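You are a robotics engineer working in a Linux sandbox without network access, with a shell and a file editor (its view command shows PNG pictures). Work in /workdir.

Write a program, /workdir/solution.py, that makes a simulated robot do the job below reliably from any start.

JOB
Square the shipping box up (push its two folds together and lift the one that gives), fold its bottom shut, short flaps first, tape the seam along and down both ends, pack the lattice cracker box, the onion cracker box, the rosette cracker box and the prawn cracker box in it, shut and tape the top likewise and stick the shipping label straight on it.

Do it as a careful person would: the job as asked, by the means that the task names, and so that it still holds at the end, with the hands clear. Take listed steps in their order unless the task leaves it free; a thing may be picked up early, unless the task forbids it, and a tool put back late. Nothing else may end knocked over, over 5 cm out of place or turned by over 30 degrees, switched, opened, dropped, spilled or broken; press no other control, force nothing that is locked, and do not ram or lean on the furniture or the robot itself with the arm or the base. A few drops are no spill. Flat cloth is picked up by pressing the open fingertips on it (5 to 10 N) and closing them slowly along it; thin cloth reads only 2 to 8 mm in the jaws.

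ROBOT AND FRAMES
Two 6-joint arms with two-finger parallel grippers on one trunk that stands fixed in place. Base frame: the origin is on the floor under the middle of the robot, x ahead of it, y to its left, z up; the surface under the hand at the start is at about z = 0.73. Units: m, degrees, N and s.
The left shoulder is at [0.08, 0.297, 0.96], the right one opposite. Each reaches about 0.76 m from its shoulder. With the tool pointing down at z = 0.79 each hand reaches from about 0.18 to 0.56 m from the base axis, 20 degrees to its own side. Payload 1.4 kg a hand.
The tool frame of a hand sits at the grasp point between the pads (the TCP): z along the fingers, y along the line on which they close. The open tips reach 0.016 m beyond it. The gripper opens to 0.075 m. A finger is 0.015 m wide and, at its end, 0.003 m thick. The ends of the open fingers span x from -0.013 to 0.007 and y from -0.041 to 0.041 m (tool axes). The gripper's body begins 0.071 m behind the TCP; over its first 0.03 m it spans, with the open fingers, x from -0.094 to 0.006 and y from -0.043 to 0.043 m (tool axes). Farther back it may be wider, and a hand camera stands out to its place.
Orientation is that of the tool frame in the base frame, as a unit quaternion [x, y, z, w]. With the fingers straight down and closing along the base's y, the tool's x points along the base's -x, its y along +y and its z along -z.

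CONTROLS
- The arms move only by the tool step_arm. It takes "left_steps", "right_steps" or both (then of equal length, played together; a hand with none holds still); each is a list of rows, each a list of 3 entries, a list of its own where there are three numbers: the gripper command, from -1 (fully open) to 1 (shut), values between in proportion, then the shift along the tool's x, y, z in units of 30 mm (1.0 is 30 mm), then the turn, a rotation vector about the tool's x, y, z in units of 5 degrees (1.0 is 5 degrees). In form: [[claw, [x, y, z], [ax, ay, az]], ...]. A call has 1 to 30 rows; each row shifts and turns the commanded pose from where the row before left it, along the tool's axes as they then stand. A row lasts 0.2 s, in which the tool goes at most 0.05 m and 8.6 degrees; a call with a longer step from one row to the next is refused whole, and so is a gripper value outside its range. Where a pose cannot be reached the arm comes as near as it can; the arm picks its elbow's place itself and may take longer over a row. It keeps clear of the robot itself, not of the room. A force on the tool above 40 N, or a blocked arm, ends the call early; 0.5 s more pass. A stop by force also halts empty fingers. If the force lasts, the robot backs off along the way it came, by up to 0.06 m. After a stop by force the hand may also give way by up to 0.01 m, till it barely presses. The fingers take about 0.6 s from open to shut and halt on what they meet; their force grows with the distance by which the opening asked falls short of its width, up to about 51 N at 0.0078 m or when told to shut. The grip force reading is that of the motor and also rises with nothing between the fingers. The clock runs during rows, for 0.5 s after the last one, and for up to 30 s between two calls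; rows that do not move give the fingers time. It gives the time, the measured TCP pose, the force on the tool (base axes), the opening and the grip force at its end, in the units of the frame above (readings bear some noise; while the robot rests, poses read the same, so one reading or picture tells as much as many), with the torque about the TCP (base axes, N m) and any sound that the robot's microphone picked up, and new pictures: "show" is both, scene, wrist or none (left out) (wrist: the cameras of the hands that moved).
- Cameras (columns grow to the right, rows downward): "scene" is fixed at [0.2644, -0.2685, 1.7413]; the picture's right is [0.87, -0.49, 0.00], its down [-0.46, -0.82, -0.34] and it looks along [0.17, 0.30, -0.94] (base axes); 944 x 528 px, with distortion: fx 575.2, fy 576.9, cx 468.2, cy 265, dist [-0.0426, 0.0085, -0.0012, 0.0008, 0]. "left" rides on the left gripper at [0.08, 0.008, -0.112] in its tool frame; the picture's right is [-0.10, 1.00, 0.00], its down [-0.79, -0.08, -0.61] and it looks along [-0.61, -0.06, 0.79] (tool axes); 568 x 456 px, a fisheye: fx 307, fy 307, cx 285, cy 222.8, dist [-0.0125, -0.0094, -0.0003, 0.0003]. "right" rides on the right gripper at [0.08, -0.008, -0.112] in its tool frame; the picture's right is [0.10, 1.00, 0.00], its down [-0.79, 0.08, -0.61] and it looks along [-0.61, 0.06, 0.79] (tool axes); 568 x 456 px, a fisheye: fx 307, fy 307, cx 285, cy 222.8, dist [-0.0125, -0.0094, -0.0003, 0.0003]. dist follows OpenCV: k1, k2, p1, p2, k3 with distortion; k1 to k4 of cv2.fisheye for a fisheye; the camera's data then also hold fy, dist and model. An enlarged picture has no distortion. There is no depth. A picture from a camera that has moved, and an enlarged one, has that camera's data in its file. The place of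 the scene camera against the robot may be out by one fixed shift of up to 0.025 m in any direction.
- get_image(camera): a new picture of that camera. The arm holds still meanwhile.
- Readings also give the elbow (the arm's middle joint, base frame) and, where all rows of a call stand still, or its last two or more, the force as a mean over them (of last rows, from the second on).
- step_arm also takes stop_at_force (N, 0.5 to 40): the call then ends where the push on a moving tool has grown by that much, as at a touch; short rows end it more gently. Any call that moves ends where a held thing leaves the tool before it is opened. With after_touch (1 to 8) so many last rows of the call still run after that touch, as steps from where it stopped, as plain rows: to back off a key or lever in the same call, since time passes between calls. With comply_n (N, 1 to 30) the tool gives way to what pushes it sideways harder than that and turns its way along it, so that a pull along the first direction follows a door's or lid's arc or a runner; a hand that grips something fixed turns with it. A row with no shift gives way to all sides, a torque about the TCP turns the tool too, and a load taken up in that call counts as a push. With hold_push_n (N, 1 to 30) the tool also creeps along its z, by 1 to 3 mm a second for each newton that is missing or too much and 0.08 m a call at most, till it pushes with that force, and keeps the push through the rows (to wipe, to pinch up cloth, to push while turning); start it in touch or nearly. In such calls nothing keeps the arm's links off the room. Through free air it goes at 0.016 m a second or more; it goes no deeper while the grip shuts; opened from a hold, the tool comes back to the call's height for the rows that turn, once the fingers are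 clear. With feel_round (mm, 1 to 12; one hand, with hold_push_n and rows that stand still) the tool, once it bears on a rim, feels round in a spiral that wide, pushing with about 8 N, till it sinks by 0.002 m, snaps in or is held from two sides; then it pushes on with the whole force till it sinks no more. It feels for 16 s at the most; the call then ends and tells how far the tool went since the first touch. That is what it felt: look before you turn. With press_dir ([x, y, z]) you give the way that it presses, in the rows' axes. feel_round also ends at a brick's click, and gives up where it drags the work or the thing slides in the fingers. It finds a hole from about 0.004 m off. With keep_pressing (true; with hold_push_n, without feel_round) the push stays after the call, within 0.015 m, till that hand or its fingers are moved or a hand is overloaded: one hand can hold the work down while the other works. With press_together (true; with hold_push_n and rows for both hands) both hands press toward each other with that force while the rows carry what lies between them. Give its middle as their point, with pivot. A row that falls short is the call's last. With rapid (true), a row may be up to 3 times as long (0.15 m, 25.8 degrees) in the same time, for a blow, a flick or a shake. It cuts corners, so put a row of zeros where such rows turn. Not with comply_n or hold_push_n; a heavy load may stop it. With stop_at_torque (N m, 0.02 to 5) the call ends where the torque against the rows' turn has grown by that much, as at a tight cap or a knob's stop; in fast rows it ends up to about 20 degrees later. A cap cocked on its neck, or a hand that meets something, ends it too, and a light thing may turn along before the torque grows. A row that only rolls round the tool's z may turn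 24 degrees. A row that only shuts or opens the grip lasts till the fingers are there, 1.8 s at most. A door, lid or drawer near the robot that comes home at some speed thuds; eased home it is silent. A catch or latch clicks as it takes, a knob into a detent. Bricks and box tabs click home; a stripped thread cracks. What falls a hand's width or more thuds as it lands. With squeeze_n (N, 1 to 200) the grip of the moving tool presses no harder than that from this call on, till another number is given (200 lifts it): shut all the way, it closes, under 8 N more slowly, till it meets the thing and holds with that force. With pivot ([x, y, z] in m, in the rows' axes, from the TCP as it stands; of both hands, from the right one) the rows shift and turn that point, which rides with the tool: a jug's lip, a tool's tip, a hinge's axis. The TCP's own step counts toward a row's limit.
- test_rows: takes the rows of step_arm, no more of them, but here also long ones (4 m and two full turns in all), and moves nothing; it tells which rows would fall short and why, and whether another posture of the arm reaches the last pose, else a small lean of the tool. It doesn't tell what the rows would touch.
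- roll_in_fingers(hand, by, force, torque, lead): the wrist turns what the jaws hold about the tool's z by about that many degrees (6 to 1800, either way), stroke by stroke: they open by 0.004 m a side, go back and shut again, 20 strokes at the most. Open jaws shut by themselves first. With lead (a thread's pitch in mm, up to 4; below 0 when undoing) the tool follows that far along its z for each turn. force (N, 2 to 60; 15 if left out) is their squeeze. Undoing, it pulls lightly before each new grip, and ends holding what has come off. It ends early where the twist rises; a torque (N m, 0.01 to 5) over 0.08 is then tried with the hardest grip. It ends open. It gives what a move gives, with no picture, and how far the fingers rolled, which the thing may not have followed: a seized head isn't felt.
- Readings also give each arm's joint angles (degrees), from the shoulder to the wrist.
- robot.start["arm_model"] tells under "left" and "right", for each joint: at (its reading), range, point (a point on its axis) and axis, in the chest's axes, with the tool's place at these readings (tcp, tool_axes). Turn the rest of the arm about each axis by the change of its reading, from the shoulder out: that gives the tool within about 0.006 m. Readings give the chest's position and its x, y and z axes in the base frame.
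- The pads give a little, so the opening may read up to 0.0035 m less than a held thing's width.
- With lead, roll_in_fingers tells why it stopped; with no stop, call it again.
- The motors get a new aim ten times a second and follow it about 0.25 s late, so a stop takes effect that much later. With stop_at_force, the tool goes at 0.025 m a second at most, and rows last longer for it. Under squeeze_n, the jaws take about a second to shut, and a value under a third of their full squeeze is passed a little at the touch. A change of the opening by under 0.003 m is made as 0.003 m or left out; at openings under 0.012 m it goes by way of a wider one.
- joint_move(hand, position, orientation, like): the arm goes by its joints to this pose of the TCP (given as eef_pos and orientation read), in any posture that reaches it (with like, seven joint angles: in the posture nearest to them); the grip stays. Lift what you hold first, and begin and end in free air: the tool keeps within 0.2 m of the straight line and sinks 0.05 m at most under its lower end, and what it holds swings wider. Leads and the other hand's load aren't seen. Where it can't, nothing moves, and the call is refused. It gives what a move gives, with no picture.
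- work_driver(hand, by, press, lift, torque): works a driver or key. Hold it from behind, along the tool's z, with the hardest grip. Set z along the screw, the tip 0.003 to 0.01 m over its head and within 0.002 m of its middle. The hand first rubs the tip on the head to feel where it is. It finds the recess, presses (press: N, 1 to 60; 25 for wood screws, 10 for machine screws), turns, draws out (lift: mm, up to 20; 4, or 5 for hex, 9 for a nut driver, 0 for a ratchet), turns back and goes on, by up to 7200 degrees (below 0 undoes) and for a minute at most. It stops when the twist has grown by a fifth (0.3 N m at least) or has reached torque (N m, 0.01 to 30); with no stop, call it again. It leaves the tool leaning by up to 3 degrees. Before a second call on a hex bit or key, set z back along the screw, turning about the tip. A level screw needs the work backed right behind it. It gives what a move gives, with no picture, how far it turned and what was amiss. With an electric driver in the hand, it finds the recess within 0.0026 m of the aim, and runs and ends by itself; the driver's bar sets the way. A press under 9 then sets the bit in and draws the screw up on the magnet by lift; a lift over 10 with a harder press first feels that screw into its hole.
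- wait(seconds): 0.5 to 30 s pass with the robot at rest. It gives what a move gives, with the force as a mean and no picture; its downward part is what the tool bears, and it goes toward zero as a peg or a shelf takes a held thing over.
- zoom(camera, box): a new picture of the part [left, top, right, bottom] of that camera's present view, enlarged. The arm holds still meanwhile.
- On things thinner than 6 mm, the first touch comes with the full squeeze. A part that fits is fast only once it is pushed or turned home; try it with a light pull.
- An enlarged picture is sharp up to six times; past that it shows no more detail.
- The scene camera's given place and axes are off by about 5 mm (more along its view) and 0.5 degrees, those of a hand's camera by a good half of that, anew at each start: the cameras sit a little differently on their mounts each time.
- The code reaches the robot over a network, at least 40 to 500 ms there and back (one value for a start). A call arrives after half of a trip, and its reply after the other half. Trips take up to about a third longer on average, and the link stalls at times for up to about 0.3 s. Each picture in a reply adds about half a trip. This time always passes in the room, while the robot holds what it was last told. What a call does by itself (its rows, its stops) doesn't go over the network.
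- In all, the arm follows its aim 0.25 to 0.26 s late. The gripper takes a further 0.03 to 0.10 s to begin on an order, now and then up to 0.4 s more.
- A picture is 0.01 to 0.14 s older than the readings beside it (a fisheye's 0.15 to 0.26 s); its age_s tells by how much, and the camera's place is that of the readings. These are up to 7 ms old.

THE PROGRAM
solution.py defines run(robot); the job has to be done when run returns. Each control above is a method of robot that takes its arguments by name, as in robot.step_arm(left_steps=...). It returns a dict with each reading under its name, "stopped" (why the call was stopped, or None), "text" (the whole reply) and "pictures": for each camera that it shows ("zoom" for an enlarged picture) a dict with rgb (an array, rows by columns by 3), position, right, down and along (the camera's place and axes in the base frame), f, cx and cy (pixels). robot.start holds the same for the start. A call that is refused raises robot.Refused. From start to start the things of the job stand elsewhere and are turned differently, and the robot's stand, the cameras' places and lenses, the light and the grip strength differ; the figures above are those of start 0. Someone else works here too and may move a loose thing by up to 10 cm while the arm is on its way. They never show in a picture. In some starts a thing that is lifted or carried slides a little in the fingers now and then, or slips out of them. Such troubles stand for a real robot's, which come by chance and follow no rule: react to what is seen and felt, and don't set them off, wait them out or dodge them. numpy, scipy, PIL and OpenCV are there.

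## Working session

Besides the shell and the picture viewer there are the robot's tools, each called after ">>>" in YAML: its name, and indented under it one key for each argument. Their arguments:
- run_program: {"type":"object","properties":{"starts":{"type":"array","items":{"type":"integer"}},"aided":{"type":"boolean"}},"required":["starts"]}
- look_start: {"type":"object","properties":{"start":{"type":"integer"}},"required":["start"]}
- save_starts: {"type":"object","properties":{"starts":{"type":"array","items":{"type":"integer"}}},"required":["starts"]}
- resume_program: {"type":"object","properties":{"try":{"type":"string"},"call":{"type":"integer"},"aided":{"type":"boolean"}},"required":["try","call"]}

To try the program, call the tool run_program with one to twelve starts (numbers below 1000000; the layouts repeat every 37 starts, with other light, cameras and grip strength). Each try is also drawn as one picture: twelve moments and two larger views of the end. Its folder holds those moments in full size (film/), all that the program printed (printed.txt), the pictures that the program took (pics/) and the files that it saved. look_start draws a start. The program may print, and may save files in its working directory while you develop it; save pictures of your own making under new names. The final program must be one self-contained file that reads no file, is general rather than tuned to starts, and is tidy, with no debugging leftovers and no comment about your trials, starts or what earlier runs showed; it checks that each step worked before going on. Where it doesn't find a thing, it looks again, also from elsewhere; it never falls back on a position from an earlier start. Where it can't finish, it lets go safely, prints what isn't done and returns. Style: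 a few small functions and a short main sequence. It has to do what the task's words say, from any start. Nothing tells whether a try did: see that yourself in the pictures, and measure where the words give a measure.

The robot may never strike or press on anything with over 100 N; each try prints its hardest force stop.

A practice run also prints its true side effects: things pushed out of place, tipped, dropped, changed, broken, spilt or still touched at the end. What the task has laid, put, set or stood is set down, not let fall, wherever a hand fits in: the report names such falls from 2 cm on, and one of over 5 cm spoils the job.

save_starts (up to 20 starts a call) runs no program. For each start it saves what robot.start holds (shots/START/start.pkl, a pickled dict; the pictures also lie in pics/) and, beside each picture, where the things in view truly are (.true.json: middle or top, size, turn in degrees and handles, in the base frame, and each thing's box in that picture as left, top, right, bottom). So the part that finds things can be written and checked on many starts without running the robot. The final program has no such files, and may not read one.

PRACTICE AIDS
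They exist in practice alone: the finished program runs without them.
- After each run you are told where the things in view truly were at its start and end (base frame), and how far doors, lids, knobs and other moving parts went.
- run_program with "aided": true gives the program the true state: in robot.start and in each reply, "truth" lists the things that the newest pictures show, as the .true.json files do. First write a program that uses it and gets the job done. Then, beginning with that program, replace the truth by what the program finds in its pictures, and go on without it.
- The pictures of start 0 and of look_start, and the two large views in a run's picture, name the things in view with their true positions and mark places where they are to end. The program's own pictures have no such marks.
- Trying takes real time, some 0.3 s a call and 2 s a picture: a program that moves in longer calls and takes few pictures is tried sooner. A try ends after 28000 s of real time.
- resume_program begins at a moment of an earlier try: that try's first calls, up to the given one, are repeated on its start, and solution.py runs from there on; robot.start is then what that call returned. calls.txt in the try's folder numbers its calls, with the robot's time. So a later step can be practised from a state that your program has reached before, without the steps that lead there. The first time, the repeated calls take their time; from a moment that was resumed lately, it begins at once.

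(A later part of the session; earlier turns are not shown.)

```bash
cd /workdir; wc src/*.py; cat src/a_geometry.py src/b_arms.py
```

```text
   151    612   4198 src/a_geometry.py
   278   1980  15029 src/b_arms.py
   323   2346  17853 src/c_vision.py
   231   1721  14182 src/d_scene.py
   110    731   4749 src/e_poses.py
   275   1763  13954 src/f_box.py
   141    943   7324 src/g_fold.py
   138    764   6302 src/h_tape.py
    56    299   2547 src/i_flip.py
    90    486   3958 src/j_pack.py
    47    219   1930 src/k_label.py
    22     50    609 src/x_main.py
   133   1202   8586 src/y_dev.py
    16    110    975 src/z_main.py
  2011  13226 102196 total
"""Squares up a shipping box, closes and tapes its bottom, packs it, closes and tapes its top and labels it.

Lengths are in metres, angles in degrees, and poses are 4 x 4 matrices in the base frame. In the box's own
frames x runs along the seam, from its left end to its right end, and y points away from the robot.
"""
import copy
import itertools

import cv2
import numpy as np
from scipy.optimize import least_squares
from scipy.spatial.transform import Rotation

X, Y, Z = EYE = np.eye(3)
TABLE = 0.73
OPEN = 0.075
RANDOM = np.random.default_rng(0)


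class Trouble(Exception):
    """A step did not have the effect that it should have."""


def check(condition, complaint):
    if not condition:
        raise Trouble(complaint)


# ---------------------------------------------------------------- geometry

def length(v):
    return np.linalg.norm(v, axis=-1)


def unit(v):
    return np.asarray(v, float) / length(v)[..., None]


def grid(*axes):
    return np.stack(np.meshgrid(*axes, indexing="ij"), -1).reshape(-1, len(axes)).astype(float)


def spin(axis, angle):
    """Rotation about coordinate axis 0, 1 or 2; angle may be an array."""
    t, i, j = np.radians(angle), (axis + 1) % 3, (axis + 2) % 3
    R = np.zeros(np.shape(t) + (3, 3))
    R[..., axis, axis] = 1
    R[..., i, i] = R[..., j, j] = np.cos(t)
    R[..., j, i], R[..., i, j] = np.sin(t), -np.sin(t)
    return R


def toward(heading):
    return spin(2, heading)[..., 0]


def heading_of(T):
    return np.degrees(np.arctan2(T[..., 1, 0], T[..., 0, 0]))


def wrapped(angle, period=360):
    return (angle + period / 2) % period - period / 2


def pose(p=(0, 0, 0), R=EYE):
    T = np.zeros(np.broadcast_shapes(np.shape(p)[:-1], np.shape(R)[:-2]) + (4, 4))
    T[..., :3, :3], T[..., :3, 3], T[..., 3, 3] = R, p, 1
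    return T


def level(spot, z):
    """The level frame at height z over a spot (x, y, heading)."""
    spot = np.asarray(spot, float)
    return pose(spot * [1, 1, 0] + z * Z, spin(2, spot[..., 2]))


def spot_of(T):
    return np.array([T[0, 3], T[1, 3], heading_of(T)])


def shifted(T, d):
    return pose(T[..., :3, 3] + d, T[..., :3, :3])


def raised(T, dz):
    return shifted(T, dz * Z)


def backed(T, distance):
    return shifted(T, -distance * T[..., :3, 2])


def nudged(T, change):
    return pose(T[..., :3, 3] + change[..., 3:], Rotation.from_rotvec(change[..., :3], degrees=True).as_matrix() @ T[..., :3, :3])


def difference(A, B):
    """The change that nudges B into A."""
    turn = Rotation.from_matrix((A @ inverse(B))[..., :3, :3]).as_rotvec(degrees=True)
    return np.concatenate([turn, (A - B)[..., :3, 3]], -1)


def apart(A, B):
    """The distance between two poses, with six degrees counting as a centimetre."""
    change = difference(A, B)
    return length(change[3:]) + length(change[:3]) / 600


def blend(A, B, share):
    return nudged(A, share * difference(B, A))


def inverse(T):
    return np.linalg.inv(T)


def place(T, P):
    """A point, or rows of points, of the frame or frames T in the base frame."""
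    if np.ndim(P) == 1:
        return T[..., :3, :3] @ P + T[..., :3, 3]
    return P @ np.swapaxes(T[..., :3, :3], -1, -2) + T[..., None, :3, 3]


def frame(z, x):
    y = unit(np.cross(z, x))
    return np.array([np.cross(y, unit(z)), y, unit(z)]).T


def down(heading=0, pitch=0):
    """Fingers down, then swung by pitch toward the heading."""
    return spin(2, heading) @ spin(1, -np.asarray(pitch)) @ np.diag([-1., 1, -1])


def tip_at(p, R, x=-0.003):
    """The tool pose that has the end of the fingers, at x across their width, at p."""
    return pose(np.asarray(p) - R @ [x, 0, 0.016], R)


def goal_in(frames, goal):
    """A goal is a pose, or a pose and the force with which to push there; returns both in the base frame."""
    T, force = goal if isinstance(goal, tuple) else (goal, 0 * Z)
    return frames @ T, frames[..., :3, :3] @ force


def block_gap(centres, radii, block):
    """Distances of spheres from a block, which is a frame and three half sizes."""
    T, half = block
    d = np.abs((centres - T[..., None, :3, 3]) @ T[..., :3, :3]) - half
    return length(np.maximum(d, 0)) + np.minimum(d.max(-1), 0) - radii


# ---------------------------------------------------------------- the arms

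LIMITS = np.array([[-148, -88, 28.8, -88, 2, -118], [148, 118, 175, 88, 178, 118]])
STIFFNESS = np.array([80, 80, 80, 10, 10, 10])
WRIST = np.array([0.044, 0, 0.1665])
FINGER = [(0.003, 0.012, 0.004), (-0.009, 0.012, 0.004), (0.002, -0.025, 0.005), (-0.045, -0.025, 0.005),
          (0, -0.055, 0.007), (-0.07, -0.052, 0.006)]
PALM = [(x, y, -0.086, 0.016) for y in (-0.028, 0.028) for x in (-0.079, -0.044, -0.009)] + [
    (-0.044, 0, -0.122, 0.036), (-0.044, 0, -0.1665, 0.04), (0.03, 0, -0.122, 0.012), (0.085, 0, -0.118, 0.022)]
TRUNK = (pose((0, 0, 0.89)), np.array([0.13, 0.36, 0.02]))
STRAIGHT_EDGE, SLANTED_EDGE = 0.007, -0.013


class Arm:
    """One arm. Angles and poses are the true ones: what the motors read plus the offsets found by the camera."""

    def __init__(self, name, side):
        self.name, self.side = name, side
        self.axis = np.array([0.06, 0.3 * side, 0.96])
        self.offset, self.seat, self.lag, self.miss = np.zeros((4, 6))
        self.jaws = self.width = OPEN
        self.q = self.reading = self.aim = self.sent = self.camera = None
        self.adrift = False
        self.carry(None)

    def carry(self, spheres, weight=0., centre=(0, 0, 0), tip=(0, 0, 0.016)):
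        """Notes what the hand holds, and the point at which it pushes on things."""
        self.held = np.zeros((0, 4)) if spheres is None else np.array(spheres)
        self.weight, self.centre, self.tip = weight, np.array(centre), np.array(tip)

    @property
    def pose(self):
        return self.fk(self.q)

    @property
    def mount(self):
        return self.camera @ nudged(pose(), self.seat)

    def links(self, q):
        """The joints' places, their axes and the tool pose."""
        s, R, p, places, axes = self.side, EYE, self.axis, [], []
        chain = ((2, -s, (0.02, 0, 0)), (1, 1, (0, 0, 0.264)), (1, 1, (-0.06, 0, 0.245)),
                 (1, 1, (0, 0, 0.074)), (0, -s, (0, 0, 0)), (2, -s, WRIST))
        for i, (axis, sign, step) in enumerate(chain):
            R = R @ spin(axis, sign * (q[..., i] - 90 * (i == 4)))
            places.append(p + 0 * R[..., 0])
            axes.append(sign * R[..., axis])
            p = p + R @ step
        return np.stack(places, -2), np.stack(axes, -2), pose(p, R)

    def fk(self, q):
        return self.links(q)[2]

    def ik(self, T):
        """Joint angles for a pose; out of reach, the elbow's angle runs on below its limit."""
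        R, angle = T[..., :3, :3], lambda y, x: np.degrees(np.arctan2(y, x))
        wrist = T[..., :3, 3] - R @ WRIST - self.axis
        swing = angle(wrist[..., 1], wrist[..., 0])
        M = spin(2, -swing) @ R
        pitch = (angle(M[..., 0, 2], M[..., 2, 2]) + 45) % 360 - 45
        yaw = np.degrees(np.arcsin(np.clip(-M[..., 1, 2], -1, 1)))
        M = spin(0, -yaw) @ spin(1, -pitch) @ M
        r = length(wrist[..., :2]) - 0.02 - 0.074 * np.sin(np.radians(pitch))
        z = wrist[..., 2] - 0.074 * np.cos(np.radians(pitch))
        a, b = 0.264, np.hypot(0.06, 0.245)
        cosine = (r * r + z * z - a * a - b * b) / (2 * a * b)
        bend = np.arccos(np.clip(cosine, -1, 1))
        shoulder = angle(r, z) - angle(b * np.sin(bend), a + b * np.cos(bend))
        elbow = np.degrees(bend) + angle(0.06, 0.245)
        return np.stack([-self.side * swing, shoulder, elbow - 100 * np.maximum(cosine - 1, 0), pitch - shoulder - elbow,
                         90 - self.side * yaw, -self.side * angle(M[..., 1, 0], M[..., 0, 0])], -1)

    def margin(self, T, force=None):
        """Degrees that are left to the nearest joint limit; those of a nearly straight elbow count for less."""
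        q = (self.ik(T) if force is None else self.pushing(T, force)) - self.offset
        return np.minimum((q - LIMITS[0]) * [1, 1, 0.6, 1, 1, 1], LIMITS[1] - q).min(-1)

    def pushing(self, T, force):
        """The aim at which the soft joints bear the load and push with this force at pose T."""
        q = self.ik(T)
        places, axes, _ = self.links(q)
        moment = sum(np.cross(place(T, point)[..., None, :] - places, np.asarray(push)[..., None, :])
                     for push, point in ((force, self.tip), (self.weight * Z, self.centre)))
        return q + np.degrees((axes * moment).sum(-1) / STIFFNESS)

    def aim_for(self, T, force):
        """The pose to ask for; one much farther from the hand would count as a blocked arm."""
        q = self.ik(T)
        give = self.pushing(T, force) + self.lag - q
        return self.fk(q + give * 0.095 / max(length(self.fk(q + give)[:3, 3] - T[:3, 3]), 0.095))

    def as_read(self, T):
        """The nearest pose within the joints' limits, as the motors count it."""
        check(self.margin(T).min() > -35, "the %s hand cannot reach far enough" % self.name)
        return self.fk(np.clip(self.ik(T) - self.offset, LIMITS[0] - [-1, -1, 5, -1, -1, -1], LIMITS[1] - 1))

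    def spheres(self, T=None, width=None):
        """Centres and radii of spheres that cover the hand, the arm and what it holds."""
        T, y = self.pose if T is None else T, (self.width if width is None else width) / 2 + 0.002
        hand = np.vstack([[(x, s * y, z, r) for s in (-1, 1) for x, z, r in FINGER], PALM])
        places, axes, _ = self.links(self.ik(T))
        shoulder, elbow, knuckle, wrist = (places[..., i, :] for i in (1, 2, 3, 4))
        arm = [wrist + 0.07 * self.side * axes[..., 4, :], knuckle + 0.04 * self.side * axes[..., 4, :]]
        arm += [shoulder + k * (elbow - shoulder) for k in (0.3, 0.65, 1)]
        arm += [elbow + k * (knuckle - elbow) for k in (0.25, 0.5, 0.75, 1)]
        centres = np.concatenate([place(T, hand[:, :3]), np.stack(arm, -2), place(T, self.held[:, :3])], -2)
        return centres, np.r_[hand[:, 3], [0.034] * 2, [0.045] * 3, [0.04] * 4, self.held[:, 3]]

    def clearance(self, T, blocks, width=None, other=None, floor=TABLE):
        centres, radii = self.spheres(T, width)
        gap = centres[..., 2] - radii - floor
        for block in blocks:
            gap = np.minimum(gap, block_gap(centres, radii, block))
        gap = np.minimum(gap, block_gap(centres, np.where(np.isin(range(len(radii)), (24, 25)), -1, radii), TRUNK))
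        if other is not None:
            gap = np.minimum(gap, (length(centres[..., None, :] - other[0]) - other[1]).min(-1) - radii - 0.02)
        return gap.min(-1)

    def ease(self, frames, goal, blocks, width=0.06, floor=TABLE - 0.04):
        """For a goal in each of the frames, the joints' margin or, if that is less, the clearance in steps of 2 mm."""
        T, force = goal_in(frames, goal)
        score = self.margin(T, force)
        near = score > -10
        score[near] = np.minimum(score[near], 500 * self.clearance(T[near], blocks, width, floor=floor))
        return score

    def easiest(self, within, poses, blocks, width=0.06, floor=TABLE - 0.04, cost=0.):
        """The easiest of several poses in a frame, or the first that is easy enough, and its score."""
        score = self.ease(within, poses, blocks, width, floor)
        best = (np.minimum(score, 10) - cost).argmax()
        return poses[best], score[best]

    def route(self, goal, blocks, other):
        """Poses that lead to the goal by two via points of the joints, clear of the blocks and the other arm."""
        ends = np.array([self.aim, goal])
        first, last = self.ik(ends)
        width, share = max(self.width, self.jaws), np.linspace(0, 1, 13)[1:, None]
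        room = self.clearance(ends, blocks, width, other) - 0.003

        def cost(vias):
            knots = np.concatenate([np.tile(first, (len(vias), 1, 1)), vias, np.tile(last, (len(vias), 1, 1))], 1)
            T = self.fk((knots[:, :-1, None] * (1 - share) + knots[:, 1:, None] * share).reshape(len(vias), -1, 6))
            P = T[..., :3, 3]
            need = np.minimum(0.035, (room + 0.3 * length(P[:, :, None] - ends[:, :3, 3])).min(-1))
            lack = np.maximum(need - self.clearance(T, blocks, width, other), 0).max(1)
            way = length(np.diff(P, axis=1)).sum(1) + np.abs(np.diff(knots, axis=1)).max(-1).sum(1) / 400
            return 100 * lack + way, lack, T

        vias = np.array([[first + (last - first) * k / 3 for k in (1, 2)]])
        costs, lack, T = cost(vias)
        for count, spread in enumerate((30, 30, 15, 15, 8, 40, 20, 10)):
            if lack[costs.argmin()] < (0.004 if count > 4 else 1e-6 if count == 0 else -1):
                break
            noise = RANDOM.normal(size=(60, 2, 6)) * spread * [0.6, 0.7, 0.7, 1, 1, 1] * (np.arange(60) > 0)[:, None, None]
            vias = np.clip(vias[[costs.argmin()]] + noise, LIMITS[0] + self.offset + 6, LIMITS[1] + self.offset - 6)
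            costs, lack, T = cost(vias)
        return list(T[costs.argmin(), 2::3])


def stepped(ways, speed, turn):
    """Cuts the arms' ways into equal numbers of steps; the first pose of a way is where it begins."""
    steps = {arm: [] for arm in ways}
    for i in range(max(map(len, ways.values())) - 1):
        legs = {arm: (way + way[-1:] * (i + 1))[i:i + 2] for arm, way in ways.items()}
        changes = [difference(*leg) for leg in legs.values()]
        count = int(np.ceil(max(max(length(d[:3]) / turn, length(d[3:]) / speed, 1e-3) for d in changes)))
        for arm, leg in legs.items():
            steps[arm] += [blend(*leg, (k + 1) / count) for k in range(count)]
    return steps


class Rig:
    """Moves the two arms."""

    def __init__(self, robot):
        self.robot, self.heard, self.stops = robot, "", 0
        self.left, self.right = self.arms = Arm("left", 1), Arm("right", -1)
        self.read(robot.start)
        for arm in self.arms:
            arm.aim = arm.sent = arm.pose
            arm.camera = inverse(arm.pose) @ camera_pose(robot.start["pictures"][arm.name])

    def other(self, arm):
        return self.left if arm is self.right else self.right

    def read(self, reply):
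        self.heard += " " + str(reply.get("heard") or "")
        for arm in self.arms:
            arm.reading = pose(reply[arm.name + "_eef_pos"], Rotation.from_quat(reply[arm.name + "_orientation"]).as_matrix())
            arm.q, arm.width = arm.ik(arm.reading) + arm.offset, reply[arm.name + "_grip_width"]

    def play(self, ways, speed=0.03, turn=6, hold=0, **options):
        """Takes the arms' aims through the poses of their ways, together; a stop by force ends that."""
        ways = stepped({arm: [arm.aim] + way for arm, way in ways.items()}, speed, turn)
        for arm, way in ways.items():
            arm.aim, ways[arm] = way[-1], list(arm.as_read(np.array(way + way[-1:] * hold)))
        while any(ways.values()):
            ways = stepped({arm: [arm.sent] + way for arm, way in ways.items()}, 0.049, 8.5)
            stopped, done = self.send({arm: way[:30] for arm, way in ways.items()}, options), 30
            if stopped and "left the tool" not in stopped:
                self.stops += 1
                return check(self.stops < 12, "the arms keep running into things")
            if stopped:
                done = 1 + np.argmin(sum(length(np.array(way[:30])[:, :3, 3] - arm.sent[:3, 3]) for arm, way in ways.items()))
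            ways = {arm: way[done:] for arm, way in ways.items()}

    def send(self, ways, options):
        """One call of step_arm; returns why it was stopped, if it was."""
        steps = {}
        for arm, way in ways.items():
            D = inverse(np.array([arm.sent] + way[:-1])) @ way
            turns = Rotation.from_matrix(D[:, :3, :3]).as_rotvec(degrees=True)
            steps[arm.name + "_steps"] = [[1 - 2 * arm.jaws / OPEN, list(d / 0.03), list(w / 5)] for d, w in zip(D[:, :3, 3], turns)]
        try:
            reply = self.robot.step_arm(**steps, **options)
        except self.robot.Refused as refusal:
            raise Trouble("a move was refused: %s" % refusal)
        self.read(reply)
        for arm, way in ways.items():
            arm.sent = way[-1]
            if reply["stopped"] or arm.name + " hand out of reach" in reply["text"]:
                arm.sent, arm.aim, arm.adrift = arm.reading, arm.pose, True
        return reply["stopped"]

    def go(self, goals, within=pose(), learn=0., slack=0.04, touching=(), **options):
        """Moves through one goal or a list of goals for each arm, and returns the larger miss.

        With learn, that share of the last miss is added to the aim, up to slack, to make up for the joints'
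        friction. For an arm that is touching a surface, the miss along its push is left out of that.
        """
        ways, last = {}, {}
        for arm, way in goals.items():
            way = [goal_in(within, goal) for goal in (way if isinstance(way, list) else [way])]
            arm.lag = arm.lag + learn * arm.miss if learn else np.zeros(6)
            T, force = way[-1]
            aim = arm.fk(arm.ik(T) + arm.lag)
            if arm in touching:
                aim = shifted(aim, (place(T, arm.tip) - place(aim, arm.tip)) @ unit(force) * unit(force))
            share = slack / max(length(aim[:3, 3] - T[:3, 3]), slack)
            arm.lag = np.clip(share * (arm.ik(aim) - arm.ik(T)), -15, 15)
            ways[arm], last[arm] = [arm.aim_for(*goal) for goal in way], way[-1]
        self.play(ways, **options)
        errors = []
        for arm, (T, force) in last.items():
            error = place(T, arm.tip) - place(arm.pose, arm.tip)
            if arm in touching:
                depth = error @ unit(force) * unit(force)
                T, error = shifted(T, -depth), error - depth
            arm.miss = arm.ik(T) - arm.q
            errors.append(length(error))
        return max(errors)

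    def settle(self, goals, within=pose(), tries=2, tolerance=0.005, learn=1., speed=0.012, **options):
        """Goes to the goals and corrects the aim until the hands are there."""
        for _ in range(tries):
            error = self.go(goals, within, learn, speed=speed, **options)
            if error < tolerance:
                break
        return error

    def grip(self, arm, width, rows=3, **options):
        arm.jaws = width
        self.play({arm: [arm.aim]}, hold=rows, **options)

    def transit(self, arm, goal, blocks, width=None, speed=0.04):
        """Goes to a pose in free air by a way that keeps clear of things."""
        arm.jaws = arm.jaws if width is None else width
        self.go({arm: arm.route(goal, blocks, self.other(arm).spheres())}, speed=speed, turn=speed * 180)
        if arm.adrift and not len(arm.held):
            T, q = arm.as_read(goal), arm.ik(goal) - arm.offset
            try:
                self.read(self.robot.joint_move(hand=arm.name, position=list(T[:3, 3]), like=list(np.insert(q, 2, 0)),
                                                orientation=list(Rotation.from_matrix(T[:3, :3]).as_quat())))
            except self.robot.Refused:
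                return
            arm.sent, arm.aim, arm.adrift, arm.miss = T, goal, False, arm.ik(goal) - arm.q
```

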